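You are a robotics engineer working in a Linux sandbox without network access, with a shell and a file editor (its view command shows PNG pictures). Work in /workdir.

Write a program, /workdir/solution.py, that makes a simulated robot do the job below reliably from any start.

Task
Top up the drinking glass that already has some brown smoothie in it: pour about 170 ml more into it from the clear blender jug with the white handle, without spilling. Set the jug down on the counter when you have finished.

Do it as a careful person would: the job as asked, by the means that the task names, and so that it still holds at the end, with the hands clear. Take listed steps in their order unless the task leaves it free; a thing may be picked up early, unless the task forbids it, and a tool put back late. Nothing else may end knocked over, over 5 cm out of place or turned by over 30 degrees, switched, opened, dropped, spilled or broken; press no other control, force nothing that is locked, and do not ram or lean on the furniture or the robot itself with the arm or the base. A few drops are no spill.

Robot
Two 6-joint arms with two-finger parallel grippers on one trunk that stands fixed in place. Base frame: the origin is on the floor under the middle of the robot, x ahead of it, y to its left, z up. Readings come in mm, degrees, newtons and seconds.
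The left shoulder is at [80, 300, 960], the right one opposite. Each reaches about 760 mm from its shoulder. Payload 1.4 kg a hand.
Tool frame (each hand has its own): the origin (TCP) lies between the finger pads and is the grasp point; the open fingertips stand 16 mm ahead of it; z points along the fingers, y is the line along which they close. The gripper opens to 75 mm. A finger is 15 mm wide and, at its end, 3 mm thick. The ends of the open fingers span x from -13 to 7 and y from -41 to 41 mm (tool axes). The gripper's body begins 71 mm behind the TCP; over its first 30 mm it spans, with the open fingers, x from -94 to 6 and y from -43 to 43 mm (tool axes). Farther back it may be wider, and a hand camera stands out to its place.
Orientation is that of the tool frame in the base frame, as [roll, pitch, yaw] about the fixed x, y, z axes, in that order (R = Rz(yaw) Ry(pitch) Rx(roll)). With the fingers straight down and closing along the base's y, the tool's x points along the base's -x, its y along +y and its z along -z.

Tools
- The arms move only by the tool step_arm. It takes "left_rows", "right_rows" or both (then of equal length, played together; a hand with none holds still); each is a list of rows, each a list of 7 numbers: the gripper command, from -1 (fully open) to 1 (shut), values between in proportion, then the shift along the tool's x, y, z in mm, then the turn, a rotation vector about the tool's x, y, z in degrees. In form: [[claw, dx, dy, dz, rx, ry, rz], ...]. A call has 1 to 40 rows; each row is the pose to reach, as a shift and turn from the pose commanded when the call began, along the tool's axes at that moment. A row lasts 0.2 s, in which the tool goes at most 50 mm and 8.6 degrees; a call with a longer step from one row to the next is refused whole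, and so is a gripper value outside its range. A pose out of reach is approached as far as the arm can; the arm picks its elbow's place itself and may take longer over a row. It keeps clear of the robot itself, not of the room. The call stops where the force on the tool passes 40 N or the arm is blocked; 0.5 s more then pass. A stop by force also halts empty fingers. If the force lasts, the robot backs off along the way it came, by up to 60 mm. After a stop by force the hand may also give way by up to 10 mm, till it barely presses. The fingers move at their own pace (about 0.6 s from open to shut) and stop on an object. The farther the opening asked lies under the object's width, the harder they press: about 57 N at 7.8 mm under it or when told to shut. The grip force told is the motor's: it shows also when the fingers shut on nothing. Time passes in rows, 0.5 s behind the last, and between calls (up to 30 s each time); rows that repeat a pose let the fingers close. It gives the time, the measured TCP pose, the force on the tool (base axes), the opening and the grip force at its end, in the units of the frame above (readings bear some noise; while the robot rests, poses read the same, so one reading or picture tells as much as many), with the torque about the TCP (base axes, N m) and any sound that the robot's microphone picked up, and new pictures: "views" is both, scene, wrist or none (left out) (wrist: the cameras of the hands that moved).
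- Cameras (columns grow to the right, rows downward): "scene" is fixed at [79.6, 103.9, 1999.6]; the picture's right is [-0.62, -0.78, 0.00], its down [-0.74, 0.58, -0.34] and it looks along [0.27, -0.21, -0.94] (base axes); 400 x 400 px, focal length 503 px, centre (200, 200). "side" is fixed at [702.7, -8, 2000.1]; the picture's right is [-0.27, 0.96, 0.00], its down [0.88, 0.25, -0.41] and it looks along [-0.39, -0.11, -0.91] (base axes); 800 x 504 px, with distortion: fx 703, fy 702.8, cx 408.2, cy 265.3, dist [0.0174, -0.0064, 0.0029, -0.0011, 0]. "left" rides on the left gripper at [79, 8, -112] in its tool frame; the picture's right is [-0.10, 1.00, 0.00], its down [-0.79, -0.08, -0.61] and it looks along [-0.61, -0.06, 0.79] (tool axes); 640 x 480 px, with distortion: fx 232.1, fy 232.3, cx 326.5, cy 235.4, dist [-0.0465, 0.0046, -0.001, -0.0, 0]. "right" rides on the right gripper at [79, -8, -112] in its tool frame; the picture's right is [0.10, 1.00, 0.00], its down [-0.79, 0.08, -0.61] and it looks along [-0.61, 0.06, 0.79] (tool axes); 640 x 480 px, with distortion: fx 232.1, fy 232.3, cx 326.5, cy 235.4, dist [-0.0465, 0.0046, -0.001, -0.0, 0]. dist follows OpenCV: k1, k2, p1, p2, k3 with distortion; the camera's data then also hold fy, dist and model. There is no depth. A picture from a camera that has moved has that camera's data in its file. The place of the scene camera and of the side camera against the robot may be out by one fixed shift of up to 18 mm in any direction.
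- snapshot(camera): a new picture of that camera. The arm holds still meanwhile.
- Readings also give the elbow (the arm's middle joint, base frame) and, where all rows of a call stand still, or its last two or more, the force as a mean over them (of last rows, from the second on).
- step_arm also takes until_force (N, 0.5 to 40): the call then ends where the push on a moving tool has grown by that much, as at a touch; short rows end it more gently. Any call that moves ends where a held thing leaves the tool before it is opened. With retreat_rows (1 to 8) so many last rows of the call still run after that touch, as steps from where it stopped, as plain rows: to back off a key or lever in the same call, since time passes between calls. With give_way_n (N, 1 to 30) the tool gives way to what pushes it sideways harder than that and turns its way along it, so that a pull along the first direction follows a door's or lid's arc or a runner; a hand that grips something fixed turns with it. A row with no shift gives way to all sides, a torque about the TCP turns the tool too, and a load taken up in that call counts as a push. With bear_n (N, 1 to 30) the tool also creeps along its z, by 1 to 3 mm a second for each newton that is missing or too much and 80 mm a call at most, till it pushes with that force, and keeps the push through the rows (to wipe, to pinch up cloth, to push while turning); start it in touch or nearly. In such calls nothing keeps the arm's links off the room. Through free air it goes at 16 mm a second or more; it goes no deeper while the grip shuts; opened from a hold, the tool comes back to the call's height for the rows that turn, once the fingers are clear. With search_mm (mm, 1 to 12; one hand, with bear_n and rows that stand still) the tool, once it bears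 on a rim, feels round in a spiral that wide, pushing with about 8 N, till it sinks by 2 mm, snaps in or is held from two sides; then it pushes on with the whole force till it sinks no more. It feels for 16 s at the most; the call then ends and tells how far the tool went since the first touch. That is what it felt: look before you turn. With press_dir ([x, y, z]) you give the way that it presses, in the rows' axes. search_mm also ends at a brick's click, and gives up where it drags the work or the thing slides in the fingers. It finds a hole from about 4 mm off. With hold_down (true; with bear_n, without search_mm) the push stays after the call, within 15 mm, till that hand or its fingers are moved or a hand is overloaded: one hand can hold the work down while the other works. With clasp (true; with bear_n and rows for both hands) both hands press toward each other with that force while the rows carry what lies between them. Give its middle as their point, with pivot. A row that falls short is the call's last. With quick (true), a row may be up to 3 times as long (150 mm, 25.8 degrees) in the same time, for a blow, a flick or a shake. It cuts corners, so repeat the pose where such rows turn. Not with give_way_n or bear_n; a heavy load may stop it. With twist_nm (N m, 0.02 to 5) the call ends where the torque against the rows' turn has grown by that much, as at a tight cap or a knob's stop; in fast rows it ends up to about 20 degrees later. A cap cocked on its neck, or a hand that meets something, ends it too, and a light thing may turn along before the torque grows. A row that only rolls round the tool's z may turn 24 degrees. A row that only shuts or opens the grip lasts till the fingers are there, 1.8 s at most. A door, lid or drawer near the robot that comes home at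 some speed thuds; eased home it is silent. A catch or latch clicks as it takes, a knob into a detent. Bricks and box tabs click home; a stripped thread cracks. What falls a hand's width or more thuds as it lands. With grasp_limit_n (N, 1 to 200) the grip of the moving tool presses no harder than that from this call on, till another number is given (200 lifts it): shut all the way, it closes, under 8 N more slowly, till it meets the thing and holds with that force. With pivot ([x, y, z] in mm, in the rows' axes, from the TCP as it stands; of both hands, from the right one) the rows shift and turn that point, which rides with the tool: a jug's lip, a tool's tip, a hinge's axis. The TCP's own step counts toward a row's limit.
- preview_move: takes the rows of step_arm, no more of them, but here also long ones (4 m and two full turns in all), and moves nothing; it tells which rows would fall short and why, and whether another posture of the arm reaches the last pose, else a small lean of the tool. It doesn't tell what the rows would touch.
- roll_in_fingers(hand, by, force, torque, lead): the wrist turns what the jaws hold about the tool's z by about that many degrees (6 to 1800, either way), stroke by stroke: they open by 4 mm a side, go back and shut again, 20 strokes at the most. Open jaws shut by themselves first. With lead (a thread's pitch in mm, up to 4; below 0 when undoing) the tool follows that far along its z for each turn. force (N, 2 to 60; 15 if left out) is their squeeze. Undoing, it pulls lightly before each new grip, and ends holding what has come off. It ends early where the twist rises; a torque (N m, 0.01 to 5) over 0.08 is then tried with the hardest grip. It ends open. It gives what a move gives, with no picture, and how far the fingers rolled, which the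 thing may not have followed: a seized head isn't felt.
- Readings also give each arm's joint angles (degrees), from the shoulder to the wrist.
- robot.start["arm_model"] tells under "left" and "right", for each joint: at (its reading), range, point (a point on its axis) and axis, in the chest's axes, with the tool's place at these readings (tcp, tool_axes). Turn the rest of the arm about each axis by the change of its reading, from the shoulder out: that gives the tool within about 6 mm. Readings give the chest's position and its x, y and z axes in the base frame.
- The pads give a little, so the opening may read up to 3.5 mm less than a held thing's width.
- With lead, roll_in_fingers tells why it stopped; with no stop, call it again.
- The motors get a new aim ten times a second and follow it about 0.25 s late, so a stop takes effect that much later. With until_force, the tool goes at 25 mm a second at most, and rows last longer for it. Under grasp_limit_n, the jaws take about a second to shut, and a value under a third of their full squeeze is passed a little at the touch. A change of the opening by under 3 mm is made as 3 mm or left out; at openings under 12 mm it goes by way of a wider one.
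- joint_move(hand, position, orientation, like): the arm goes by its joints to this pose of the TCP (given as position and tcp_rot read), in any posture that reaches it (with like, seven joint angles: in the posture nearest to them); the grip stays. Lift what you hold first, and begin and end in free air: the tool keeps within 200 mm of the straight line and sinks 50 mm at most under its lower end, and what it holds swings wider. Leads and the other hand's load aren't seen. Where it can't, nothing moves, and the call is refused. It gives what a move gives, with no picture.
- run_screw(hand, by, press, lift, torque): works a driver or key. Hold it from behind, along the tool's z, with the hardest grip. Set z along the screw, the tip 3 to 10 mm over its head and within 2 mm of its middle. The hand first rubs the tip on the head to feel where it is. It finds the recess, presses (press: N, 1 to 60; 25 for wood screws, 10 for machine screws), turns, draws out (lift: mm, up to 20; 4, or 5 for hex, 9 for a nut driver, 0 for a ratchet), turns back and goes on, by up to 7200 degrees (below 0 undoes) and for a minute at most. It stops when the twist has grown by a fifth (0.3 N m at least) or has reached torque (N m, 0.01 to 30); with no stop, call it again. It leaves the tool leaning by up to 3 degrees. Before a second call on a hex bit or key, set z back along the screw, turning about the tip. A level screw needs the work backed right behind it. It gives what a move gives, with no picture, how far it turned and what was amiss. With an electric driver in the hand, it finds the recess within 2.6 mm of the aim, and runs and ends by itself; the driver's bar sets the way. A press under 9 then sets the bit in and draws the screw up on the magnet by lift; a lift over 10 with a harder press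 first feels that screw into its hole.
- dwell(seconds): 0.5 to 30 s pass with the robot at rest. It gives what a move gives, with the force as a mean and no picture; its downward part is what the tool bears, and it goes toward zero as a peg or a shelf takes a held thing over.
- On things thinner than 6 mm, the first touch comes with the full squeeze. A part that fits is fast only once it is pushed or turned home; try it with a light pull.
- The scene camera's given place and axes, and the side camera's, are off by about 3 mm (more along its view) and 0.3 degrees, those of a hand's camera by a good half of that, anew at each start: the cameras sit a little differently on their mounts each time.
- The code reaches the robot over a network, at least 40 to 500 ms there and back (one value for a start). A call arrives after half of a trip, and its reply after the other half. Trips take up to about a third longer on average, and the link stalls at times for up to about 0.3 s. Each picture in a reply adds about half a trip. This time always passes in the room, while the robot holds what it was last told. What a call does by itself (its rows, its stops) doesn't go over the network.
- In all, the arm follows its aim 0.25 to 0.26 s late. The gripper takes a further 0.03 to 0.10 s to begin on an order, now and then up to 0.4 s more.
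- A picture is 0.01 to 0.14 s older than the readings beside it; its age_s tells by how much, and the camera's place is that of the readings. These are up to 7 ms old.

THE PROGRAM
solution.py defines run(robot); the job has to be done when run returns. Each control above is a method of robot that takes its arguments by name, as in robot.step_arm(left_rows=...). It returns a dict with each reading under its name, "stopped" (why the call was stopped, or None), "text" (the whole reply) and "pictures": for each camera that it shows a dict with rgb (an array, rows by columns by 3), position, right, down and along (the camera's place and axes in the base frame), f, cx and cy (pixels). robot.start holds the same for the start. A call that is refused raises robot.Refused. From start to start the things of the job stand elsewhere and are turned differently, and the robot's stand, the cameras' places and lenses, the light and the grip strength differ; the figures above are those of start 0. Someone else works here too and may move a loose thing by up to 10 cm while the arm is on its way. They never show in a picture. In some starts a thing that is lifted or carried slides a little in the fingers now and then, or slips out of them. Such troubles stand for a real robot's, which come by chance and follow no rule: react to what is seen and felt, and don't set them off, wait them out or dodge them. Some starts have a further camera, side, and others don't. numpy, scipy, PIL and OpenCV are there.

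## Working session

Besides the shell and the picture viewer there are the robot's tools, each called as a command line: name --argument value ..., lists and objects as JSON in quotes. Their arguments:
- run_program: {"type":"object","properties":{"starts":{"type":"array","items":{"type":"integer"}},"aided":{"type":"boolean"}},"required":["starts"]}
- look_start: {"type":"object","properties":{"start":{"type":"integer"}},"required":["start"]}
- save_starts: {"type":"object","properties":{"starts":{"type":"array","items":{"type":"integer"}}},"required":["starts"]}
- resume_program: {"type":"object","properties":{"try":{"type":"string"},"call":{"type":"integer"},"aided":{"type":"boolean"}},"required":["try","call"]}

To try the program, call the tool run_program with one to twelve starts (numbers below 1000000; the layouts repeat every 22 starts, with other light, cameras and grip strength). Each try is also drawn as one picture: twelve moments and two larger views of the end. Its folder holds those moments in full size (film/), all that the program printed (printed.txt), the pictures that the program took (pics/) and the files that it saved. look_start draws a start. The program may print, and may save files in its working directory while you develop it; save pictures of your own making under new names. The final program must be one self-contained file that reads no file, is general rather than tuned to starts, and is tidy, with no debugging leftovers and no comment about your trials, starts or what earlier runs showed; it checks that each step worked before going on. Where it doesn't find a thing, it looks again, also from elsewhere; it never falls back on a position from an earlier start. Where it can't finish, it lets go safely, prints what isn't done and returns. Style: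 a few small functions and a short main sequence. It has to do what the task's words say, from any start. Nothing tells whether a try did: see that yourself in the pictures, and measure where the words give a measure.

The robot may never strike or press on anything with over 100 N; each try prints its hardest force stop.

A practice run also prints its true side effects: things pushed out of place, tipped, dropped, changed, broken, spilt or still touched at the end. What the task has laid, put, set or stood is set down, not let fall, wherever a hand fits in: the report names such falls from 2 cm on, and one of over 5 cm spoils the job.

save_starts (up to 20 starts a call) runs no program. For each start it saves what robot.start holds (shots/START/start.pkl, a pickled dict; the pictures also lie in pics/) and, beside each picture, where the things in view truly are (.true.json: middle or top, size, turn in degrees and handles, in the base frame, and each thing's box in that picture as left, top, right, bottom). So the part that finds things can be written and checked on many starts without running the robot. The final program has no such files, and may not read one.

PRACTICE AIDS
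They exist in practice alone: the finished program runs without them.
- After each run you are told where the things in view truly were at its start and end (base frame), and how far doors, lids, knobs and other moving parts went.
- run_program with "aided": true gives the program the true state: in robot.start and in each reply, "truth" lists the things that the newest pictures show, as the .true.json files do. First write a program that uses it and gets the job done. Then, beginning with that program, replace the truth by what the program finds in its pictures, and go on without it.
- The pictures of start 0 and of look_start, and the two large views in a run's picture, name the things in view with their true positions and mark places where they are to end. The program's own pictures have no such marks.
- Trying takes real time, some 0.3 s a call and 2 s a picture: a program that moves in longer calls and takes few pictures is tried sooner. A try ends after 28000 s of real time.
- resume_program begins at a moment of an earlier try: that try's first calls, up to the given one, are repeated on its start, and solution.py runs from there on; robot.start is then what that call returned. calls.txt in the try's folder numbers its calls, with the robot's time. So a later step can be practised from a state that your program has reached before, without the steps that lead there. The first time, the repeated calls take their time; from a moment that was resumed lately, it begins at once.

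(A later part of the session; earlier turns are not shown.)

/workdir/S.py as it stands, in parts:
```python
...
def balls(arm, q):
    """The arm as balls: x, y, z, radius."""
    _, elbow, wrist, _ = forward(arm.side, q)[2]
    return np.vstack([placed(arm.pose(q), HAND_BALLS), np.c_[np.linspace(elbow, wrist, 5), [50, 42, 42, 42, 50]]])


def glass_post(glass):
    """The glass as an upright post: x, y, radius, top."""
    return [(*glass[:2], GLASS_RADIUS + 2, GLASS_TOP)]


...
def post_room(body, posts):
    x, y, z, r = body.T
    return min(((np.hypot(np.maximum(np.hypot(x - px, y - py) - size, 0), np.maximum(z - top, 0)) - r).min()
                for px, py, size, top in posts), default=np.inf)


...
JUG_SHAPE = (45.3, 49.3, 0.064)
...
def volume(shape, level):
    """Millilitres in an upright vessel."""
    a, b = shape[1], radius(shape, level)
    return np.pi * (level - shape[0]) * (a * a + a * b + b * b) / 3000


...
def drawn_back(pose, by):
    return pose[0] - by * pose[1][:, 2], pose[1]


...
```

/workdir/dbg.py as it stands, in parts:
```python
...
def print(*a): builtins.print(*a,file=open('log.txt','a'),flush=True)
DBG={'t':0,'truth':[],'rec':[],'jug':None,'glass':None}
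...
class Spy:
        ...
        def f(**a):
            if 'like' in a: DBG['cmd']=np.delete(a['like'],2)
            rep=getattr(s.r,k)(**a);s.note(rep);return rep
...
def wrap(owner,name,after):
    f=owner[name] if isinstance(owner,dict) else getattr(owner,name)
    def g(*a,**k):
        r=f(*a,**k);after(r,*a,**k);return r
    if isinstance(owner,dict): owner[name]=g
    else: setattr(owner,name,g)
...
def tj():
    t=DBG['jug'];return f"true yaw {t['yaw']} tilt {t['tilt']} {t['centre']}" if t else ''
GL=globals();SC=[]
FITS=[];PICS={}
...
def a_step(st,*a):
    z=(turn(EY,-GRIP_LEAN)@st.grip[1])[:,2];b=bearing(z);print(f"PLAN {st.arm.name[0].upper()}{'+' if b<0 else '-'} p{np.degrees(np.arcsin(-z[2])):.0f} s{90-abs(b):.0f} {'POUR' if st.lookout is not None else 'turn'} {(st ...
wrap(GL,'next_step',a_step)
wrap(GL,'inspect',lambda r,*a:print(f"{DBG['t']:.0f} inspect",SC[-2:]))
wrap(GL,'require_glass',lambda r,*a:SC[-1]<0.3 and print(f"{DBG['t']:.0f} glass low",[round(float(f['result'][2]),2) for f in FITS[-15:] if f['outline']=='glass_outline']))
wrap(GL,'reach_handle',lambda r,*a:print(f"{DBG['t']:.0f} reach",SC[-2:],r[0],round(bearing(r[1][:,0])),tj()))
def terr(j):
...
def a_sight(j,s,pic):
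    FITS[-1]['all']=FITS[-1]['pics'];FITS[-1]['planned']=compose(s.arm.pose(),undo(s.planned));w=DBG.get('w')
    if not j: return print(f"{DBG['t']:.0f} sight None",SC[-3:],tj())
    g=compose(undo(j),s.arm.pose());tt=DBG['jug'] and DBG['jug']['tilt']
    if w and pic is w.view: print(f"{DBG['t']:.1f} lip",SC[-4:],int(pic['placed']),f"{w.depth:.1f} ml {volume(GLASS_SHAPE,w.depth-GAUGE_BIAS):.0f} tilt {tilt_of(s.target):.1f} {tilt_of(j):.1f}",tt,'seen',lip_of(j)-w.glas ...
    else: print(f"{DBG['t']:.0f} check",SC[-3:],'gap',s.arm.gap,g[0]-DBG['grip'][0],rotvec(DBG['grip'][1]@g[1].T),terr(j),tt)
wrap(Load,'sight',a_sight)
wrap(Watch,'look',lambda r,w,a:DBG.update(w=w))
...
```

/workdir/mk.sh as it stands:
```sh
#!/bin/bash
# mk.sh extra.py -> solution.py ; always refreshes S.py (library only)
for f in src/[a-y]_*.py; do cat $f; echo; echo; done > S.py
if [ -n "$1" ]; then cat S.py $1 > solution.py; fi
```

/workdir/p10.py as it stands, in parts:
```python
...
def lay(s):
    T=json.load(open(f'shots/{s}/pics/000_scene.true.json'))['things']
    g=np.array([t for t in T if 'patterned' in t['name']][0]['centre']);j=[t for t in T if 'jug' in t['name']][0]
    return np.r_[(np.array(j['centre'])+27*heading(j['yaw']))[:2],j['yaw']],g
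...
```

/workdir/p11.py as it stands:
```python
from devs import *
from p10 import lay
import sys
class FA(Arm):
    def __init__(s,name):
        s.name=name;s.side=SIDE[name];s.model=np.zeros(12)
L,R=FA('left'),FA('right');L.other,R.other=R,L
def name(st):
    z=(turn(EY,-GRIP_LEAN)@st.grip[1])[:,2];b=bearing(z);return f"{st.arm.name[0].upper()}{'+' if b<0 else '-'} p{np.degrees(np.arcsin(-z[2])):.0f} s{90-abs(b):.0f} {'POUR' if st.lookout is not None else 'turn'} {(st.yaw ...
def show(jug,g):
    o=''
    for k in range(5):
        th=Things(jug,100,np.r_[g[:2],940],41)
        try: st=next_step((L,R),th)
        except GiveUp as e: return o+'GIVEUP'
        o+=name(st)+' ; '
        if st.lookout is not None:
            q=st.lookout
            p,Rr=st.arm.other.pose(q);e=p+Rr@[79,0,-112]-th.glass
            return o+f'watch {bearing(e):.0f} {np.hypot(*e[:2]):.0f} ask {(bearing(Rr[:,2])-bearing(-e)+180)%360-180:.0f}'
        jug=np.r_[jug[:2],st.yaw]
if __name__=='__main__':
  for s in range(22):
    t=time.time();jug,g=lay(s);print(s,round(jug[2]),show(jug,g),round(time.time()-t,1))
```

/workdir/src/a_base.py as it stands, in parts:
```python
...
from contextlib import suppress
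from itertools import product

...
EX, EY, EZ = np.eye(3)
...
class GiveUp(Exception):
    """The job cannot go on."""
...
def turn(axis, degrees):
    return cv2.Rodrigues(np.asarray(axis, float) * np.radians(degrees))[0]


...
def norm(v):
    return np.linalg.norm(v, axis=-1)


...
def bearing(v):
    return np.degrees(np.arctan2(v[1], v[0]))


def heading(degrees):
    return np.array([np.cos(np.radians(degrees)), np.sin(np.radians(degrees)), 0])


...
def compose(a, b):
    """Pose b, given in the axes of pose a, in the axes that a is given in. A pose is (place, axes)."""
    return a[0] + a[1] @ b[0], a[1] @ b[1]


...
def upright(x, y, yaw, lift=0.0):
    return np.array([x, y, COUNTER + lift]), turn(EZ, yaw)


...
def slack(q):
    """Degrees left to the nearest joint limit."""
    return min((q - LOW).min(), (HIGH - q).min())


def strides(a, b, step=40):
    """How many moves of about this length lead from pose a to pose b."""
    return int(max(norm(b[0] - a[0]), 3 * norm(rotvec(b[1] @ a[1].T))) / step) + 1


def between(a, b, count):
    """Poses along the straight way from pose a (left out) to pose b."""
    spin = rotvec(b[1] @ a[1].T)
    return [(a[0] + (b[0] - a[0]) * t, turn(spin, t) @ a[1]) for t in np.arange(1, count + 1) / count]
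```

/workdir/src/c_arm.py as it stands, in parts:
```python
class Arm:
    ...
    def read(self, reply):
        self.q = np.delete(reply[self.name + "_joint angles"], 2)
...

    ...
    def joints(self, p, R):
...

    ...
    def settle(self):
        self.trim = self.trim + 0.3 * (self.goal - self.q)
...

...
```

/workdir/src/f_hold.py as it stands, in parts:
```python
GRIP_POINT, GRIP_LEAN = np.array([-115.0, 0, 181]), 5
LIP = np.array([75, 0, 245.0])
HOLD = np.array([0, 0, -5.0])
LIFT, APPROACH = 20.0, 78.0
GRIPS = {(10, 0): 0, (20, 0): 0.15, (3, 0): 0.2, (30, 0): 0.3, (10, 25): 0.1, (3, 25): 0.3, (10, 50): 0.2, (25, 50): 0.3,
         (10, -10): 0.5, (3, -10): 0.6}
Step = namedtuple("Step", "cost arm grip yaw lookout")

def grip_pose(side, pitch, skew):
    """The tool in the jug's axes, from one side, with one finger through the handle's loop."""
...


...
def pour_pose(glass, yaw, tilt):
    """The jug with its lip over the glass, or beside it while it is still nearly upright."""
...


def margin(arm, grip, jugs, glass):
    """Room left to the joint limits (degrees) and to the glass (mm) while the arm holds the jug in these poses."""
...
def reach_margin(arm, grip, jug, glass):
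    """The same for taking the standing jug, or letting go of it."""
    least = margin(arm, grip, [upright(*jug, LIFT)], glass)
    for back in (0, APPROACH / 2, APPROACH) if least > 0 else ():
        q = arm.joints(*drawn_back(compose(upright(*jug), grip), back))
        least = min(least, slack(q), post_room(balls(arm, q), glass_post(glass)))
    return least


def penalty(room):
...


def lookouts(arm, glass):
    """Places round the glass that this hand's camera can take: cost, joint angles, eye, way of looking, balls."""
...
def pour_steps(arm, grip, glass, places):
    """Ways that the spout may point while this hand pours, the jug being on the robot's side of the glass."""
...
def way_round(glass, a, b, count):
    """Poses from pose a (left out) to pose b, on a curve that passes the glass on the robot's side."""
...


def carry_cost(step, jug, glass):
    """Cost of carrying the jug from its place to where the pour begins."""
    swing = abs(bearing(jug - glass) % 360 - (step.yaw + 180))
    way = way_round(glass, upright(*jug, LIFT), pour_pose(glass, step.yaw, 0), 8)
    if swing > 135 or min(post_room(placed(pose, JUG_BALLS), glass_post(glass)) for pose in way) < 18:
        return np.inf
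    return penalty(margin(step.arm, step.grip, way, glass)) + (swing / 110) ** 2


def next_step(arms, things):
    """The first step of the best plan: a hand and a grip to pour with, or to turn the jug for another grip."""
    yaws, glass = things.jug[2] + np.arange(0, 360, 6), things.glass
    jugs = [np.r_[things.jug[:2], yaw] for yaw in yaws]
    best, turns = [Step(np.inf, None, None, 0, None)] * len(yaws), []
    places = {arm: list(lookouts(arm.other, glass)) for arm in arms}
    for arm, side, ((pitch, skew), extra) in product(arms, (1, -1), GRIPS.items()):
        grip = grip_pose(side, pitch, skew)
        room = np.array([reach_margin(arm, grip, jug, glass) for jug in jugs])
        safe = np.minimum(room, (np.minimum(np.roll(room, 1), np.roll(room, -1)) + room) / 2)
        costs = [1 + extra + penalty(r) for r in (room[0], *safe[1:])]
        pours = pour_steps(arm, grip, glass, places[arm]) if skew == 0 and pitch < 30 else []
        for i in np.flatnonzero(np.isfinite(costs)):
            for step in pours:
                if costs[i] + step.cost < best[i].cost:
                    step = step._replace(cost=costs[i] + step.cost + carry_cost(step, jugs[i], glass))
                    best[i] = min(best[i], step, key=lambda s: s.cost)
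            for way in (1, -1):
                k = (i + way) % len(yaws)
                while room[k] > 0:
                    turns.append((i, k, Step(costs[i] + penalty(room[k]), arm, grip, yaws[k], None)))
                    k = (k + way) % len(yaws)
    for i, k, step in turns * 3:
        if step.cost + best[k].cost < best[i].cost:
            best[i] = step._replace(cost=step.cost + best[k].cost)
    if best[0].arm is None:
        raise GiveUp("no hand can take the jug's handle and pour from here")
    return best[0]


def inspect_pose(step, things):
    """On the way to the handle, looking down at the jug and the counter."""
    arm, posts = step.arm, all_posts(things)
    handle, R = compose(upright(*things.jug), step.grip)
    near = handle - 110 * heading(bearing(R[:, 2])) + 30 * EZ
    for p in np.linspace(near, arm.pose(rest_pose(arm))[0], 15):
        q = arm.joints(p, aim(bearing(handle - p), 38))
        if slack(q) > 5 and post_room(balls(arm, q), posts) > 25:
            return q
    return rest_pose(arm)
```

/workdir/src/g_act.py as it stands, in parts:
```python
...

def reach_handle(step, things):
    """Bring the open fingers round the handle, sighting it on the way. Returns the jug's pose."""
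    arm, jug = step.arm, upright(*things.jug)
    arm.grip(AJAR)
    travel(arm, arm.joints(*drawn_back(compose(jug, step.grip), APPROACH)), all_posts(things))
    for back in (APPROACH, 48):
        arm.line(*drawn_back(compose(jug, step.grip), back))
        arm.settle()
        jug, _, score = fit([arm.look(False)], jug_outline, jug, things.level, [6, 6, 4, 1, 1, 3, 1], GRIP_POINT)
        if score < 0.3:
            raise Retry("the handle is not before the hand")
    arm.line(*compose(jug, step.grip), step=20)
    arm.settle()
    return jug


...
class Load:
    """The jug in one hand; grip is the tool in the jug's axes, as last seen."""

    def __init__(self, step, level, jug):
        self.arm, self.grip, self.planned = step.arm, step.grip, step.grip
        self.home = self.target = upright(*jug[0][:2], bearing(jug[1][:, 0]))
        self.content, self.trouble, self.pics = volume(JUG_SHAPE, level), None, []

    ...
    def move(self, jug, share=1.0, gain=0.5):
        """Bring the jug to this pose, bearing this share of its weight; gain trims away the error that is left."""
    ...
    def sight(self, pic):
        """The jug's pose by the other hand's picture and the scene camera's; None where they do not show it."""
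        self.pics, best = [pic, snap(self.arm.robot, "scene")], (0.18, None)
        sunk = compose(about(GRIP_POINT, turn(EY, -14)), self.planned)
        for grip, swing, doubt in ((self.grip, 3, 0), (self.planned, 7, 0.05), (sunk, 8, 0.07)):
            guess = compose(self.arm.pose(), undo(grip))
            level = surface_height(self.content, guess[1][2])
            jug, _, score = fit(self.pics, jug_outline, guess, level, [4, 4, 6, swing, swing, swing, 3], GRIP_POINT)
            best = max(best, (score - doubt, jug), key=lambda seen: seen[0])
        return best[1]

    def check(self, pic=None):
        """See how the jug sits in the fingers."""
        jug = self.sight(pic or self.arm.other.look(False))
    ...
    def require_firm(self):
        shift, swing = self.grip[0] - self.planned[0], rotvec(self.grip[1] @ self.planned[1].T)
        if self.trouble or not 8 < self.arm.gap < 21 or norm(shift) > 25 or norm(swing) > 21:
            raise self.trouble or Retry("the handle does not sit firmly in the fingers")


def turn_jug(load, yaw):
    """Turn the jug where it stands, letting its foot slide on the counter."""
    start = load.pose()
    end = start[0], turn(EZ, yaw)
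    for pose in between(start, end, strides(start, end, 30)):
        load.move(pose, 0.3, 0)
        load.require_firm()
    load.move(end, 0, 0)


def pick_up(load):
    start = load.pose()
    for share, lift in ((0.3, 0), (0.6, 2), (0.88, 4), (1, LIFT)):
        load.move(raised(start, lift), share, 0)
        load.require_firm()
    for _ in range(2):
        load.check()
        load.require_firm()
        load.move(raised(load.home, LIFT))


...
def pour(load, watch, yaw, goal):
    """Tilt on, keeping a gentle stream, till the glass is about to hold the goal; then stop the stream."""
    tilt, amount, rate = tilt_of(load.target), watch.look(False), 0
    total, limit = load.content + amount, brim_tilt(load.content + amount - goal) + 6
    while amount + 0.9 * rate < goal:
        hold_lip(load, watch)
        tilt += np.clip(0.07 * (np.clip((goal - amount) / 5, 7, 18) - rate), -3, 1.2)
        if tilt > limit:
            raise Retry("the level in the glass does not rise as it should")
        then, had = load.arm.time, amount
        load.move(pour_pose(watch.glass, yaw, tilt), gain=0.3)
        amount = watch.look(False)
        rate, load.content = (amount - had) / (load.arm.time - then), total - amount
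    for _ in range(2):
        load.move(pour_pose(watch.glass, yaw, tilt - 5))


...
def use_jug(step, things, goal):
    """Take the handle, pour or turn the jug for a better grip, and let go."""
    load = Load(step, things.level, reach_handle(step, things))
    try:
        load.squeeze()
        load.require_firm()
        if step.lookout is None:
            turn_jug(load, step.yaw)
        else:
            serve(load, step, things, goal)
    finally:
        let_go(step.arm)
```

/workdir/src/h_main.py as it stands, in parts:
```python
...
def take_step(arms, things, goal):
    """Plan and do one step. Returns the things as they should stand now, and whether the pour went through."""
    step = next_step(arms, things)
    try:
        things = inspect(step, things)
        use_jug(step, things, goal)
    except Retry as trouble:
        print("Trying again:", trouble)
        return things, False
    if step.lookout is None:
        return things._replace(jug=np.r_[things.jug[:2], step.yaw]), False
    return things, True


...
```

```bash
cd /workdir; cat > pk.py <<'E'
import sys,glob,re
# first n loaded moves of each grasp
n=int(sys.argv[2]) if len(sys.argv)>2 else 7
for d in sorted(glob.glob(f'runs/{sys.argv[1]}*')):
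    k=99;prev=False;cnt=0
    for l in open(d+'/moves.txt'):
        m=re.search(r'^([\d.]+) (\w).* err (\[.*?\]) w ([\d.]+) gap ([\d.]+) ([\d.]+) inhand (.*)',l)
        if m and not prev and (k==99 or float(m[1])-t>14): k=0;cnt+=1;print('==',d)
        if m:
            t=float(m[1])
            if k<n and cnt<=int(sys.argv[3]): print(re.sub(' +',' ',f'{m[1]} {m[2]} err {m[3]} w {m[4]} gap {m[5]} {m[7]}'))
            k+=1
        prev=bool(m)
E
python pk.py 038_start12 8 1 | head -9; python pk.py 038_start8 9 2;python pk.py 038_start3 7 2; python pk.py 038_start14 7 4
```

```text
== runs/038_start12
25.3 l err [-0.9 -1.1 1.9] w 2.9 gap 19.3 [-2.7 -2.6 11.2] [ 1.4 -7. -9.7] foot 1 tilt 4
26.1 l err [1.5 0.7 1.6] w 5.7 gap 19.3 [-0.1 -2. 12.7] [ 1.6 -7.1 -9.9] foot 1 tilt 4
26.9 l err [0.4 0.8 1.7] w 8.4 gap 19.3 [-0.1 -2.5 13.9] [ 1.9 -6.5 -10.1] foot 1 tilt 4
27.8 l err [ 0.3 0.9 -0.9] w 9.6 gap 19.6 [ 0.2 -3.8 15.4] [11.8 -2.9 -9.8] foot 1 tilt 13
29.2 l err [ 2.3 -1.4 -3.5] w 9.6 gap 19.8 [ 2.6 -6. 18.7] [19.7 -0.4 -9.9] foot 2 tilt 10
30.8 l err [ 0.6 -0.4 -2.5] w 9.6 gap 20.0 [ 6.8 -7.3 18.6] [25.7 2.1 -9.2] foot 10 tilt 6
32.0 l err [-2.6 1.3 12. ] w 9.6 gap 20.0 [ 6.4 -10.5 18.7] [27.6 2.5 -7.9] foot 20 tilt 0
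32.9 l err [-1.9 0.3 3.4] w 9.6 gap 20.0 [ 5.6 -11.4 18.6] [27.7 2.5 -7.6] foot 4 tilt 1
== runs/038_start8
32.4 r err [2.4 3.3 1.8] w 2.9 gap 17.8 [-7.9 9.1 6.2] [ 2.4 -2.3 0.1] foot 0 tilt 0
33.3 r err [2.8 1.1 2.7] w 2.9 gap 17.6 [-9.1 8.4 6.5] [ 2.4 -2.1 -0.1] foot 0 tilt 0
34.1 r err [ 3.9 -0.5 2.9] w 2.9 gap 17.6 [-9.4 6.7 6.1] [ 2.6 -1.8 -1.3] foot 0 tilt 0
35.0 r err [ 4.4 -3.5 2.7] w 2.9 gap 17.6 [-10.3 5.5 5.5] [ 2.3 -1.7 -2.3] foot 0 tilt 0
35.9 r err [ 3.2 -6. 3.5] w 2.9 gap 17.4 [-11.4 5. 5.7] [ 2.2 -1.2 -3.2] foot 0 tilt 0
36.8 r err [ 2.5 -8.5 3.5] w 2.9 gap 17.4 [-12.7 3.8 5.7] [ 1.6 -0.9 -3.8] foot 0 tilt 0
37.7 r err [ 0.6 -9.6 3.1] w 2.9 gap 17.4 [-11.9 2. 4.6] [ 1.3 -1. -4.8] foot 0 tilt 0
38.5 r err [ 0.3 -9.1 1.8] w 0.0 gap 17.4 [-11.7 2.1 3.5] [ 1.1 -1.4 -5. ] foot 0 tilt 0
== runs/038_start8
65.8 l err [1.6 1.4 3.2] w 2.9 gap 18.7 [-9.2 1.9 11. ] [ 0.8 -4.5 -4.6] foot 0 tilt 1
66.6 l err [ 0.5 -0.1 1.6] w 5.9 gap 18.7 [-11. 1.4 11.4] [ 0.7 -4.4 -4.5] foot 0 tilt 1
67.4 l err [ 0.7 -0. 3.7] w 8.6 gap 18.7 [-10.1 1.9 14.4] [ 2.9 -3.6 -4.8] foot 0 tilt 2
68.2 l err [1.4 0.3 7.1] w 9.8 gap 18.7 [-7.3 0.4 13.3] [10.6 0.3 -6.2] foot 7 tilt 10
69.3 l err [ 0. -0.6 2.3] w 9.8 gap 18.5 [-7.8 0.9 14.4] [10.6 0.4 -8.1] foot 13 tilt 10
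70.7 l err [-1.3 -4.2 -8.4] w 9.8 gap 18.5 [-7. 0.5 16. ] [10.1 0.5 -7.7] foot 9 tilt 3
71.7 l err [0.8 1. 4.2] w 9.8 gap 16.1 [-6.9 1.8 13.3] [17.3 1.2 -7.8] foot 21 tilt 6
73.0 l err [ 1.9 1.6 -3.3] w 9.8 gap 16.3 [-8.1 1.4 12.7] [17.4 1.6 -8.2] foot 16 tilt 2
74.2 l err [-0.4 0.8 1.7] w 9.8 gap 16.5 [-11.5 1.7 12.6] [17.2 1.8 -7.1] foot 20 tilt 0
== runs/038_start3
33.8 r err [-0.4 0.4 0.9] w 2.8 gap 16.7 [-8.5 9.2 1.3] [ 1.3 -1.7 -1.8] foot -0 tilt 1
34.8 r err [-0.3 1.3 -0.7] w 5.5 gap 16.7 [-7.7 8.6 1.8] [ 1.3 -1.6 -1.9] foot -0 tilt 1
35.8 r err [-0.2 -0.4 -1.1] w 8.1 gap 16.7 [-8.9 9.9 0.8] [ 2.3 -0.7 -0.9] foot -0 tilt 2
36.9 r err [-0.8 1.3 -0.2] w 9.2 gap 16.6 [-6.3 8.4 1.8] [ 3.4 -1. -1.4] foot 16 tilt 3
39.0 r err [-0.3 0.4 -1.1] w 9.2 gap 16.6 [-7.6 10.1 1.6] [ 3.1 -0.6 -0.7] foot 20 tilt 1
41.1 r err [ 1.6 0. -4.9] w 9.2 gap 16.6 [-7. 9.6 2.5] [ 4.4 -1.1 -0.1] foot 15 tilt 2
42.2 r err [-0.9 4.6 5.5] w 9.2 gap 16.4 [-9.7 8. 3.3] [ 5.3 -0.6 0.2] foot 23 tilt 1
== runs/038_start14
28.4 r err [2. 0.5 1.5] w 2.8 gap 16.5 [ -7.1 -10. 0.8] [-0.9 -0.7 -0.7] foot 0 tilt 0
29.3 r err [ 4. -3.8 2.2] w 2.8 gap 16.5 [-10.3 -9.8 1.2] [-1.1 -0.5 -1.2] foot 0 tilt 0
30.2 r err [ 5.7 -5. 1.8] w 2.8 gap 16.5 [-12.3 -8.6 0.7] [-1. -0.3 -1.6] foot 0 tilt 0
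31.1 r err [ 5.7 -5.3 1.2] w 2.8 gap 16.5 [-12.6 -7.2 -0.1] [-0.7 -0. -1.5] foot 0 tilt 0
32.0 r err [ 6.4 -3.9 1.2] w 2.8 gap 16.5 [-14.2 -5.1 -0.2] [-0.8 0.1 -1.5] foot 0 tilt 0
33.0 r err [ 5.4 -2.2 1.8] w 2.8 gap 16.5 [-14.4 -3.6 0.4] [-1.7 0.5 -0.9] foot -0 tilt 1
33.8 r err [ 5.5 -2.2 0.7] w 0.0 gap 16.4 [-14.3 -3.5 -0.7] [-1.5 0.5 -0.9] foot -0 tilt 1
== runs/038_start14
61.2 r err [ 2.5 -1.6 1.9] w 2.8 gap 16.5 [-14.5 -1.8 0.4] [-0.2 0. 0.5] foot 0 tilt 0
62.1 r err [ 3.2 -2.3 2.4] w 2.8 gap 16.5 [-16. 1.1 0.9] [-0.2 0.3 -0.4] foot 0 tilt 0
63.0 r err [ 3.5 -3.7 1.7] w 2.8 gap 16.5 [-15.5 2. 0.3] [-0.2 0.4 -0.1] foot 0 tilt 0
64.0 r err [ 4.2 -4.5 2. ] w 2.8 gap 16.5 [-14.5 4.2 0.4] [-0.2 0.7 -0.4] foot 0 tilt 0
64.9 r err [ 5. -4.7 1.9] w 2.8 gap 16.5 [-13.4 4.5 0.1] [ 0.4 0.7 -1.1] foot 0 tilt 0
65.8 r err [ 4.6 -3.2 1.6] w 2.8 gap 16.5 [-13.3 5.8 -0.2] [ 0.7 0.9 -1.2] foot 0 tilt 0
66.7 r err [ 4.2 -2. 0.8] w 0.0 gap 16.5 [-13.6 6.5 -1. ] [ 0.6 0.6 -1.6] foot 0 tilt 0
== runs/038_start14
95.7 l err [0.5 0.8 1.4] w 2.8 gap 16.8 [-14.4 11.4 5.1] [-0.1 0.5 3.2] foot 0 tilt 0
96.5 l err [1.7 0.6 1.3] w 5.6 gap 16.8 [-13.7 11.4 6.3] [-0.5 0.9 2.8] foot 0 tilt 0
97.4 l err [ 1.9 -0.9 1.1] w 8.3 gap 16.8 [-14.3 11. 8.6] [0.1 1.6 2.9] foot 0 tilt 0
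98.3 l err [ 0.8 0.8 11.4] w 9.4 gap 16.9 [-13.8 12.7 22.9] [1.6 3.4 3.1] foot 9 tilt 1
100.4 l err [ 2.3 -0.7 -5.6] w 9.4 gap 16.9 [-9.2 12.7 9.2] [0.3 2.1 2.6] foot 34 tilt 2
101.8 l err [-2.7 -0.4 0.7] w 9.4 gap 16.9 [-10.5 12. 10.8] [0.1 2.3 2.9] foot 10 tilt 1
102.7 l err [ 1.7 -1.3 -6.1] w 9.4 gap 16.9 [-9.1 11.6 9.1] [-0.1 2. 2.7] foot 1 tilt 1
== runs/038_start14
136.6 l err [1. 0.3 2. ] w 2.8 gap 17.1 [-14.2 9.8 -5.6] [-0.4 1.1 2.7] foot 0 tilt 0
137.5 l err [0.5 0.2 2.8] w 5.6 gap 17.1 [-15.2 9.9 -4. ] [-0. 2. 2.3] foot -1 tilt 1
138.3 l err [ 0.9 -0.5 1.9] w 8.2 gap 17.1 [-15. 9.2 -4. ] [-1.2 2. 2.5] foot 0 tilt 1
139.2 l err [ 1.7 -0.6 5.5] w 9.4 gap 17.1 [-15.3 10.2 7. ] [0.8 3.2 2.2] foot 6 tilt 2
140.6 l err [ 2.9 -1.1 -11.7] w 9.4 gap 17.1 [-13.4 11.1 -0.2] [-0.4 2.8 1.9] foot 18 tilt 0
142.0 l err [-0. -1.8 -4.7] w 9.4 gap 17.1 [-13.1 11.5 0.1] [0.7 2.6 2.1] foot 17 tilt 2
143.2 l err [ 0. -0.4 5.7] w 9.4 gap 17.1 [-13.8 9.2 0. ] [-0.5 2.8 2.6] foot 28 tilt 3
```

```bash
cd /workdir; cat > p23.py <<'E'
import sys,glob,re,numpy as np
rows=[]
for pre,gz,lean in (('035',178,0),('036',178,0),('038',181,5)):
  for d in sorted(glob.glob(f'runs/{pre}*')):
    mv=[l for l in open(d+'/moves.txt') if 'inhand' in l];plan=None;seen=set()
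    for l in open(d+'/log.txt'):
        if l.startswith('PLAN'): plan=' '.join(l.split()[1:4])
        m=re.match(r'(\d+) reach \[.*?\] \[(.*?)\]',l)
        if m and 's0' in plan:
            z=float(m[2].split()[2])-940;a=[x for x in mv if float(x.split()[0])>int(m[1])]
            if not a or plan in seen: continue
            seen.add(plan)
            g=re.search(r'gap ([\d.]+).*inhand \[(.*?)\] \[(.*?)\]',a[0]);p=np.array(g[2].split(),float);r=np.array(g[3].split(),float)
            rows.append((gz+p[2]-z,gz+p[2],z,float(g[1]),r[1]-lean,r[2],d[5:],plan))
for r in sorted(rows): print('rel %.0f abs %.0f fitz %.0f gap %.1f roty %.1f rotz %.1f %s %s'%r)
E
python p23.py
```

```text
rel 176 abs 174 fitz -2 gap 17.8 roty -0.7 rotz 1.0 036_start7 R+ p20 s0
rel 178 abs 184 fitz 5 gap 17.4 roty -2.3 rotz 3.0 035_start10 L+ p10 s0
rel 179 abs 183 fitz 4 gap 16.4 roty -4.8 rotz -2.7 036_start11 L+ p10 s0
rel 179 abs 182 fitz 3 gap 16.7 roty -5.5 rotz -3.3 036_start8 R+ p20 s0
rel 179 abs 180 fitz 1 gap 17.3 roty -3.3 rotz 1.9 035_start1 L- p20 s0
rel 179 abs 182 fitz 3 gap 16.2 roty -5.3 rotz 4.7 036_start5 R- p10 s0
rel 180 abs 181 fitz 1 gap 17.3 roty -2.7 rotz 1.5 035_start21 R+ p20 s0
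rel 180 abs 181 fitz 1 gap 16.1 roty -4.7 rotz -3.5 035_start21 L+ p10 s0
rel 181 abs 187 fitz 6 gap 17.7 roty -8.4 rotz -10.5 036_start12 L+ p10 s0
rel 181 abs 180 fitz -1 gap 16.6 roty -4.9 rotz -0.1 036_start3 R+ p10 s0
rel 181 abs 180 fitz -1 gap 16.1 roty -4.6 rotz -0.9 036_start8 R+ p3 s0
rel 181 abs 183 fitz 2 gap 16.5 roty -5.3 rotz -1.4 038_start7 L+ p3 s0
rel 182 abs 183 fitz 2 gap 16.7 roty -3.9 rotz -0.6 036_start9 L- p10 s0
rel 182 abs 182 fitz 1 gap 16.7 roty -6.7 rotz -1.8 038_start3 R+ p10 s0
rel 182 abs 183 fitz 1 gap 16.3 roty -5.6 rotz 2.3 035_start1 R- p3 s0
rel 182 abs 184 fitz 2 gap 16.6 roty -6.0 rotz -7.2 035_start0 R+ p10 s0
rel 182 abs 184 fitz 1 gap 16.4 roty -4.7 rotz -3.1 035_start2 R+ p3 s0
rel 183 abs 182 fitz -1 gap 16.3 roty -5.8 rotz 1.3 036_start6 R- p10 s0
rel 183 abs 192 fitz 9 gap 19.3 roty -12.0 rotz -9.7 038_start12 L+ p10 s0
rel 184 abs 185 fitz 1 gap 16.2 roty -5.6 rotz -0.5 038_start5 R- p3 s0
rel 184 abs 184 fitz 0 gap 16.7 roty -5.5 rotz 1.6 036_start8 L+ p3 s0
rel 184 abs 186 fitz 2 gap 16.8 roty -4.5 rotz 3.2 038_start14 L+ p3 s0
rel 184 abs 185 fitz 0 gap 16.3 roty -3.7 rotz 1.2 035_start4 L+ p3 s0
rel 185 abs 182 fitz -3 gap 16.5 roty -5.7 rotz -0.7 038_start14 R- p10 s0
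rel 188 abs 192 fitz 4 gap 18.7 roty -9.5 rotz -4.6 038_start8 L+ p10 s0
```

```bash
cd /workdir; awk '$1>70 && $1<108' runs/038_start14/log.txt | cut -c1-170; awk '$1>94 && $1<104' runs/038_start14/moves.txt | cut -c1-130
```

```text
72 find 3 [0.41, 0.49] [ 580.1 -196.9    2.6] 97.4 [573.4 126.4] 41.1 true yaw 3.0 tilt 0 [571.0, -203.0, 1063.0] [587. 124. 940.]
80 inspect [0.45, 0.41]
93 reach [0.49, 0.51] [ 583.4 -195.9  941.6] 0 true yaw 3.0 tilt 0 [571.0, -203.0, 1063.0]
98 check [0.42, 0.34, 0.3] gap 16.9 [-0.   5.5 25. ] [1.6 4.2 2.6] err [-2.8  3.4 -2.2] [ 0.2  0.5 -0.6] 1
98 check [0.42, 0.4, 0.31] gap 16.9 [-0.   5.2 26.7] [1.3 3.8 3. ] err [-1.5  3.5 -3.1] [-0.1  0.1 -0.2] 1
100 check [0.4, 0.4, 0.4] gap 16.9 [ 5.6  4.6 13.5] [-0.8  1.8  3.3] err [-0.3  2.7 -4.3] [-1.1 -0.3  0.7] 2
95.7 l goal [39 50 39  5 39  2] q-goal [-0.1 -0.1  0.  -0.1 -0.1 -0.1] err [0.5 0.8 1.4] w 2.8 gap 16.8 51.6 inhand [-14.4  11.4  
96.5 l goal [39 50 38  6 39  2] q-goal [-0.1  0.5 -1.4  1.1  0.1 -0.4] err [1.7 0.6 1.3] w 5.6 gap 16.8 52.1 inhand [-13.7  11.4  
97.4 l goal [39 51 37  7 39  2] q-goal [ 0.   0.2 -0.2 -0.7  0.1 -0.6] err [ 1.9 -0.9  1.1] w 8.3 gap 16.8 52.0 inhand [-14.3  11.
98.3 l goal [39 55 26 14 39  2] q-goal [-0.1  0.2 -1.7 -0.5 -0.1 -0.4] err [ 0.8  0.8 11.4] w 9.4 gap 16.9 51.8 inhand [-13.8  12.
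100.4 l goal [39 55 21 15 37  1] q-goal [-0.   0.3  0.4 -0.2  0.1 -0.4] err [ 2.3 -0.7 -5.6] w 9.4 gap 16.9 52.2 inhand [-9.2 12.7
101.8 l goal [39 57 21 17 37  0] q-goal [ 0.2  0.1 -0.5  0.8 -0.1  0.2] err [-2.7 -0.4  0.7] w 9.4 gap 16.9 52.4 inhand [-10.5  12
102.7 l goal [38 58 21 17 36  0] q-goal [ 0.   0.9 -0.6  0.3 -0.  -0.3] err [ 1.7 -1.3 -6.1] w 9.4 gap 16.9 52.1 inhand [-9.1 11.6
103.5 l goal [38 58 21 17 35  0] q-goal [-0.   1.  -1.5  3.   0.3  0.2] err [-0.3  1.2 -9. ] w 7.5 gap 16.9 52.2 inhand [-7.9  9.7
```

```bash
cd /workdir; grep lip runs/038_start3/log.txt | awk '$1>72' | sed 's/  */ /g' | sed -E 's/lip \[([0-9.]+),[^]]*\]/\1/' | cut -d'[' -f1-3 | awk 'NR%2==0 || NR>38'; grep find runs/038_start7/log.txt | cut -c1-90
```

```text
74.8 0.53 1 42.4 ml 105 tilt 64.0 67.0 68 seen [ 6.5 -11.3 131.5] true [ 8.5 -13.4 126.1] 
77.1 0.55 1 42.9 ml 107 tilt 64.0 65.6 65 seen [ 6.9 -10.7 143.3] true [ 2.5 -7.5 143.1] 
83.1 0.53 1 41.5 ml 102 tilt 66.4 66.4 65 seen [ -6.2 -9.2 151.5] true [ -1.1 -7.2 151.5] 
87.3 0.52 1 41.5 ml 102 tilt 68.8 70.4 68 seen [ -4.1 -8.9 143.3] true [ -0.5 -3.8 148.6] 
91.5 0.53 1 46.1 ml 118 tilt 71.1 72.4 70 seen [ -3.8 -6.9 145.8] true [ 0.5 -1.7 150. ] 
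95.7 0.53 1 57.0 ml 157 tilt 72.7 73.7 72 seen [ 0.1 -8.6 147.2] true [ -0.7 -4.4 148.7] 
99.8 0.52 1 67.3 ml 196 tilt 73.6 75.1 73 seen [ -3.2 -8.2 144.4] true [ 1.1 -3.4 148.6] 
104.0 0.52 1 75.6 ml 229 tilt 74.6 74.8 73 seen [ 4.3 -6.5 148.6] true [ 2.2 -1.9 150.9] 
108.2 0.49 1 80.6 ml 250 tilt 75.0 75.5 74 seen [ 2.7 -6.3 146.8] true [ 1.1 -1.8 148.9] 
112.4 0.49 1 84.8 ml 268 tilt 75.2 76.3 74 seen [ 0.5 -7.8 144.4] true [ -0.2 -2. 148.8] 
116.5 0.49 1 85.4 ml 270 tilt 76.1 78.1 75 seen [-13.3 -8.4 143.8] true [ 0.1 -4.1 151.2] 
5 find 3 [0.44, 0.44] [ 609.1 -132.3   55. ] 106.3 [710.5 188.7] 40.1 true yaw 55.0 tilt 0
35 find 3 [0.4, 0.44] [ 611.  -145.5   34.8] 106.9 [710.4 188.4] 40.1 true yaw 35.0 tilt 0
159 find 3 [0.42, 0.48] [ 616.6 -145.8   36.5] 88.9 [710.3 186.9] 84.2 true yaw 37.0 tilt 
```

```bash
cd /workdir; python - <<'E'
p='src/f_hold.py';s=open(p).read()
s=s.replace('np.array([-115.0, 0, 181]), 5','np.array([-115.0, 0, 177]), 4')
s=s.replace('Step = namedtuple("Step", "cost arm grip yaw lookout")','Step = namedtuple("Step", "cost arm grip yaw lookout place", defaults=[None] * 5)')
a=s.index('def next_step');b=s.index('def inspect_pose')
s=s[:a]+'''def best_plan(holds, things, place):
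    """The first step of the cheapest plan in which the jug may be slid to this place and turned there."""
    jugs = [np.r_[place, things.jug[2] + yaw] for yaw in range(0, 360, 6)] + [things.jug]
    best, slides, glass = [Step(np.inf)] * len(jugs), [], things.glass
    for hold, pours in holds:
        *ring, now = [reach_margin(hold.arm, hold.grip, jug, glass) for jug in jugs]
        safe = np.r_[np.minimum(ring, (np.minimum(np.roll(ring, 1), np.roll(ring, -1)) + ring) / 2), now]
        for i in np.flatnonzero(safe > 1):
            cost = hold.cost + penalty(safe[i])
            for step in pours:
                if cost + step.cost < best[i].cost:
                    step = step._replace(cost=cost + step.cost + carry_cost(step, jugs[i], glass))
                    best[i] = min(best[i], step, key=lambda s: s.cost)
            for way in (1, -1):
                for k in takewhile(lambda k: ring[k] > 0, (i + way * np.arange(30)) % len(ring)):
                    slides.append((i, k, hold._replace(cost=cost + penalty(ring[k]), yaw=jugs[k][2], place=place)))
    for i, k, step in slides * 3:
        if step.cost + best[k].cost < best[i].cost:
            best[i] = step._replace(cost=step.cost + best[k].cost)
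    return best[-1]


def next_step(arms, things):
    """A hand and a grip to pour with, or to slide the jug with, so that a better grip can follow."""
    holds, here, glass = [], things.jug[:2], things.glass
    for arm in arms:
        places = list(lookouts(arm.other, glass))
        for side, ((pitch, skew), extra) in product((1, -1), GRIPS.items()):
            grip = grip_pose(side, pitch, skew)
            pours = pour_steps(arm, grip, glass, places) if skew == 0 and pitch < 30 else []
            holds.append((Step(1 + extra, arm, grip), pours))
    nearer = np.clip(here[0] - SAFELY_ON_COUNTER, 0, 60)
    places = [here - [nearer, 0], here - [nearer, 0] + [0, 50 * np.sign(glass[1] - here[1])]]
    plans = [best_plan(holds, things, p) for p in [here] + [p for p in places if norm(p - glass[:2]) > 200]]
    step = min(plans, key=lambda plan: plan.cost + 0.2 * (plan is not plans[0]))
    if step.arm is None:
        raise GiveUp("no hand can take the jug's handle and pour from here")
    return step


'''+s[b:]
s=s.replace('LIFT, APPROACH = 20.0, 78.0','LIFT, APPROACH = 20.0, 78.0\nSAFELY_ON_COUNTER = 520.0')
open(p,'w').write(s)
p='src/a_base.py';s=open(p).read()
s=s.replace('from itertools import product','from itertools import product, takewhile')
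open(p,'w').write(s)

p='src/g_act.py';s=open(p).read()
a=s.index('def turn_jug');b=s.index('def pick_up')
s=s[:a]+'''def slide_jug(load, place, yaw):
    """Draw the jug to this place and turn it there, with its foot on the counter."""
    start = load.pose()
    spot = np.r_[start[0][:2] + place - load.home[0][:2], start[0][2]]
    corners = [start, (spot, start[1]), (spot, turn(EZ, yaw)), (spot, turn(EZ, yaw))]
    for a, b in zip(corners, corners[1:]):
        for pose in between(a, b, strides(a, b, 30)):
            load.move(pose, 0.3, 0.3)
            load.require_firm()
    load.arm.trim = np.zeros(6)
    load.move(load.pose(), 0, 0)


'''+s[b:]
s=s.replace('turn_jug(load, step.yaw)','slide_jug(load, step.place, step.yaw)')
s=s.replace('pour or turn the jug for a better grip','pour or slide the jug round for a better grip')
s=s.replace('norm(shift) > 25','norm(shift) > 35')
s=s.replace('[6, 6, 4, 1, 1, 3, 1], GRIP_POINT)','[6, 6, 1, 1, 1, 3, 1], GRIP_POINT)')
s=s.replace('''        self.content, self.trouble, self.pics = volume(JUG_SHAPE, level), None, []''','''        self.content, self.trouble, self.pics, self.score = volume(JUG_SHAPE, level), None, [], 1''')
s=s.replace('''            best = max(best, (score - doubt, jug), key=lambda seen: seen[0])
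        return best[1]''','''            best = max(best, (score - doubt, jug), key=lambda seen: seen[0])
            if best[0] > max(0.24, 0.85 * self.score):
                break
        self.score = best[0]
        return best[1]''')
s=s.replace('''        self.home = self.target = upright(*jug[0][:2], bearing(jug[1][:, 0]))''','''        self.home = self.target = upright(*things.jug)''')
s=s.replace('''    def __init__(self, step, level, jug):
        self.arm, self.grip, self.planned = step.arm, step.grip, step.grip''','''    def __init__(self, step, things):
        self.arm, self.grip, self.planned = step.arm, step.grip, step.grip''')
s=s.replace('self.score = volume(JUG_SHAPE, level)','self.score = volume(JUG_SHAPE, things.level)')
s=s.replace('''    load = Load(step, things.level, reach_handle(step, things))
''','''    reach_handle(step, things)
    load = Load(step, things)
''')
s=s.replace('''    arm.settle()
    return jug
''','''    arm.settle()
''').replace(" Returns the jug's pose.\"\"\"\n    arm, jug = step.arm","\"\"\"\n    arm, jug = step.arm")
s=s.replace('while amount + 0.9 * rate < goal:','while amount + 0.9 * rate < goal - 3:')
open(p,'w').write(s)
p='src/h_main.py';s=open(p).read()
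s=s.replace('np.r_[things.jug[:2], step.yaw]','np.r_[step.place, step.yaw]')
open(p,'w').write(s)
s=open('dbg.py').read()
s=s.replace("SC[-2:],r[0],round(bearing(r[1][:,0])),tj()","SC[-2:],FITS[-1]['result'][0][0],round(bearing(FITS[-1]['result'][0][1][:,0])),tj()")
s=s.replace("({st.cost:.2f})\");","({st.cost:.2f})\",'' if st.place is None else (st.place-a[1].jug[:2]).round());")
s=s.replace("SC[-3:]","SC[-NS[0]:]").replace("SC[-4:]","SC[-NS[0]-1:]").replace("GL=globals();SC=[]","GL=globals();SC=[];NS=[1]")
s=s.replace("wrap(Load,'sight',a_sight)","_sight=Load.sight\ndef sight(s,pic):\n    n=len(SC);r=_sight(s,pic);NS[0]=len(SC)-n;a_sight(r,s,pic);return r\nLoad.sight=sight")
s=s.replace("""SC[-1]<0.3 and print(f"{DBG['t']:.0f} glass low",[round(float(f['result'][2]),2) for f in FITS[-15:] if f['outline']=='glass_outline']))""","""FITS[-2]['outline']=='glass_outline' and FITS[-9]['outline']=='glass_outline' and print(f"{DBG['t']:.0f} glass low",SC[-15],max(SC[-14:])))""")
open('dbg.py','w').write(s)
s=open('p11.py').read()
s=s.replace("jug=np.r_[jug[:2],st.yaw]","o+=f'{(st.place-jug[:2]).round()} ';jug=np.r_[st.place,st.yaw]")
open('p11.py','w').write(s)
E
./mk.sh dbg.py; python p11.py
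```

```text
0 111 R+ p10 s0 POUR 90 (2.15) ; watch 171 360 ask -1 2.0
1 -155 GIVEUP 3.5
2 91 R+ p3 s0 POUR 100 (2.46) ; watch -179 360 ask -1 3.9
3 124 R+ p10 s0 POUR 80 (2.08) ; watch 161 360 ask -1 4.7
4 -27 L+ p10 s25 turn 9 (4.57) ; [0. 0.] L+ p3 s0 POUR 40 (3.28) ; watch -111 430 ask 1 4.6
5 -102 L- p3 s0 turn -108 (5.18) ; [-60.  50.] L- p3 s0 POUR -50 (3.79) ; watch -131 360 ask 1 6.6
6 -112 R- p10 s0 POUR 10 (3.36) ; watch 131 302 ask -13 3.5
7 55 R+ p10 s25 turn 37 (4.51) ; [0. 0.] L+ p3 s0 POUR 40 (3.19) ; watch -111 430 ask 1 4.9
8 115 R+ p10 s25 turn 55 (4.18) ; [0. 0.] L+ p10 s0 POUR 30 (2.89) ; watch -111 430 ask 1 7.9
9 -173 L- p3 s0 POUR -50 (3.36) ; watch -131 360 ask 1 3.9
10 2 L+ p10 s0 POUR 20 (2.80) ; watch -111 362 ask 13 5.0
11 -4 L+ p10 s0 POUR 30 (2.75) ; watch -111 430 ask 1 2.9
12 15 L+ p10 s0 POUR 30 (3.05) ; watch -101 362 ask 13 2.2
13 -11 R- p10 s50 turn -5 (4.33) ; [-60.   0.] L+ p3 s0 POUR 10 (2.96) ; watch -111 302 ask 13 6.5
14 -105 R- p10 s0 turn -15 (4.54) ; [-60.  50.] L+ p10 s0 POUR 30 (2.91) ; watch -101 430 ask 1 6.5
15 85 R+ p10 s0 POUR 90 (2.10) ; watch 171 360 ask -1 2.1
16 -2 L+ p10 s0 POUR 40 (3.02) ; watch -111 430 ask 1 3.8
17 96 R+ p10 s0 POUR 80 (2.00) ; watch 161 360 ask -1 3.6
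18 74 L+ p3 s0 POUR 30 (3.10) ; watch -111 430 ask 1 4.2
19 7 L+ p10 s0 POUR 20 (3.02) ; watch -101 302 ask 13 3.7
20 4 L+ p10 s0 POUR 40 (2.85) ; watch -101 430 ask 1 4.1
21 82 R+ p10 s25 turn 52 (3.96) ; [0. 0.] L+ p10 s0 POUR 30 (2.69) ; watch -101 430 ask 1 8.3
```

```bash
cd /workdir; cat > p24.py <<'E'
from p11 import *
import S as lib
jug,g=lay(int(sys.argv[1]));g=np.r_[g[:2],940];print(jug,g)
for arm in (L,R):
  for side in (1,-1):
    for pitch,skew in list(GRIPS)+[(25,90),(45,90),(60,90),(40,60),(20,-10),(20,25),(10,75)]:
        grip=grip_pose(side,pitch,skew)
        r=[reach_margin(arm,grip,np.r_[jug[:2],jug[2]+a],g) for a in range(-90,91,6)]
        if max(r[14:17])>0: print(arm.name[0],side,pitch,skew,' '.join(f'{x:.0f}' if x>0 else '.' for x in r[:15]),'|',round(r[15],1),'|',' '.join(f'{x:.0f}' if x>0 else '.' for x in r[16:]))
E
python p24.py 1
```

```text
[ 430.5 -100.4 -155. ] [515.  88. 940.]
l -1 20 0 . . . . . . . . . . . . . . . | -0.1 | 2 14 30 40 40 40 40 40 40 38 30 24 9 . .
l -1 30 0 . . . . . . . . . . . . . . . | 0 | 9 24 33 39 40 40 40 40 40 34 24 10 . . .
l -1 10 -10 . . . . . . . . . . . . . . . | -3.6 | 6 19 34 40 40 40 40 39 29 20 13 8 . . .
l -1 20 -10 . . . . . . . . . . . . . . . | 4.9 | 16 31 40 40 40 40 40 40 34 27 21 . . . .
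```

```bash
cd /workdir; cat >> p24.py <<'E'
for pitch,skew in ((10,0),(20,0),(30,0),(20,-10),(30,-10),(40,0)):
    grip=grip_pose(-1,pitch,skew)
    for back in (0,78):
        q=L.joints(*drawn_back(compose(upright(*jug),grip),back));print(pitch,skew,back,q,round(slack(q),1),round(post_room(balls(L,q),glass_post(g)),1))
E
python p24.py 1 | tail -12
```

```text
10 0 0 [ 28.1  26.1  76.1   0.1  54.4 -11.3] 52.4 -22.0
10 0 78 [ 21.6  12.5  91.   -0.   48.1 -13.1] 46.1 13.8
20 0 0 [ 29.3  31.6  58.9  23.2  58.1 -17.3] 42.9 -0.1
20 0 78 [ 23.6  17.9  72.1  25.4  52.9 -20.2] 50.9 40.7
30 0 0 [ 30.8  46.8  24.3  53.1  62.7 -21.9] 8.3 23.9
30 0 78 [ 26.   30.4  42.4  52.9  58.8 -25. ] 26.4 72.0
20 -10 0 [ 31.9  27.5  66.3  16.8  69.6 -11.7] 50.3 4.9
20 -10 78 [ 27.9  12.1  81.2  17.9  65.8 -13.2] 63.8 53.4
30 -10 0 [ 32.9  38.1  41.2  41.4  72.8 -14.5] 25.2 26.7
30 -10 78 [ 29.7  22.5  56.2  42.6  70.  -16.3] 40.2 80.5
40 0 0 [ 32.3  51.3  13.8  68.8  67.9 -25. ] -2.2 30.2
40 0 78 [ 28.6  43.8  13.8  77.3  65.3 -27.8] -2.2 77.9
```

```bash
cd /workdir; python - <<'E'
p='src/f_hold.py';s=open(p).read()
s=s.replace('''    """The same for taking the standing jug, or letting go of it."""
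    least = margin(arm, grip, [upright(*jug, LIFT)], glass)
    for back in (0, APPROACH / 2, APPROACH) if least > 0 else ():
        q = arm.joints(*drawn_back(compose(upright(*jug), grip), back))
        least = min(least, slack(q), post_room(balls(arm, q), glass_post(glass)))
    return least''','''    """The same for taking the standing jug, or letting go of it."""
    least = 40
    for back in (0, APPROACH / 2, APPROACH):
        q = arm.joints(*drawn_back(compose(upright(*jug), grip), back))
        if min(least, slack(q) - 3) <= 0:
            return 0
        least = min(least, slack(q) - 3, post_room(balls(arm, q), glass_post(glass)) - 3)
    return least''')
s=s.replace('''    way = way_round(glass, upright(*jug, LIFT), pour_pose(glass, step.yaw, 0), 8)
''','''    way = [upright(*jug, LIFT + 10)] + way_round(glass, upright(*jug, LIFT), pour_pose(glass, step.yaw, 0), 8)
''')
s=s.replace('(10, -10): 0.5, (3, -10): 0.6}','(10, -10): 0.5, (25, -10): 0.6, (15, 85): 0.3}')
open(p,'w').write(s)
E
./mk.sh dbg.py; cat > p25.py <<'E'
from p11 import *
from multiprocessing import Pool
def one(k):
    r=np.random.default_rng(k);s=k%22;jug,g=lay(s);g=g[:2].copy();tag=''
    if k>=22:
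        for _ in range(50):
            d=heading(r.uniform(0,360))[:2]*r.uniform(50,100);j2=jug.copy();g2=g.copy()
            if k<66: j2[:2]+=d;tag=f'jug {d.round()}'
            else: g2+=d;tag=f'glass {d.round()}'
            if norm(j2[:2]-g2)>170 and min(j2[0],g2[0])>400 and norm(j2[:2]-100*heading(j2[2])[:2]-g2)>80: break
        jug,g=j2,g2
    o=show(jug,g);return f"{s} {tag} {o.split('watch')[0]}" if k<22 or 'GIVEUP' in o or o.count('turn')>1 else None
if __name__=='__main__':
    for o in Pool(2).map(one,range(88)):
        if o: print(o)
E
time OMP_NUM_THREADS=1 python p25.py
```

```text
0  R+ p10 s0 POUR 90 (2.15) ; 
1  L- p30 s0 turn -89 (4.87) ; [0. 0.] R- p10 s0 POUR 0 (2.85) ; 
2  R+ p3 s0 POUR 100 (2.47) ; 
3  R+ p10 s0 POUR 80 (2.12) ; 
4  L+ p10 s25 turn 15 (4.58) ; [0. 0.] L+ p3 s0 POUR 40 (3.28) ; 
5  L- p10 s0 turn -108 (5.05) ; [-60.  50.] L- p3 s0 POUR -50 (3.79) ; 
6  R- p10 s0 POUR 10 (3.48) ; 
7  R+ p10 s25 turn 37 (4.53) ; [0. 0.] L+ p3 s0 POUR 40 (3.20) ; 
8  R+ p10 s25 turn 55 (4.19) ; [0. 0.] L+ p10 s0 POUR 30 (2.90) ; 
9  L- p3 s0 turn -143 (4.62) ; [0. 0.] L- p10 s0 POUR -60 (3.09) ; 
10  L+ p10 s0 POUR 20 (2.81) ; 
11  L+ p10 s0 POUR 30 (2.77) ; 
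12  L+ p10 s0 POUR 30 (3.08) ; 
13  R+ p15 s85 turn 49 (3.63) ; [0. 0.] R+ p10 s0 POUR 80 (2.06) ; 
14  R- p20 s0 turn -15 (4.88) ; [-60.  50.] L+ p10 s0 POUR 30 (3.07) ; 
15  R+ p10 s0 POUR 90 (2.10) ; 
16  L+ p10 s0 POUR 40 (3.08) ; 
17  R+ p10 s0 POUR 80 (2.00) ; 
18  L+ p3 s0 POUR 30 (3.15) ; 
19  L+ p10 s0 POUR 20 (3.03) ; 
20  L+ p10 s0 POUR 40 (2.86) ; 
21  R+ p10 s25 turn 52 (3.98) ; [0. 0.] L+ p10 s0 POUR 30 (2.70) ; 
9 jug [ 44. -31.] GIVEUP
9 jug [86.  6.] GIVEUP
11 jug [ 46. -81.] GIVEUP
16 glass [93. -1.] GIVEUP
real	3m35.848s
user	7m1.932s
sys	0m0.109s
```

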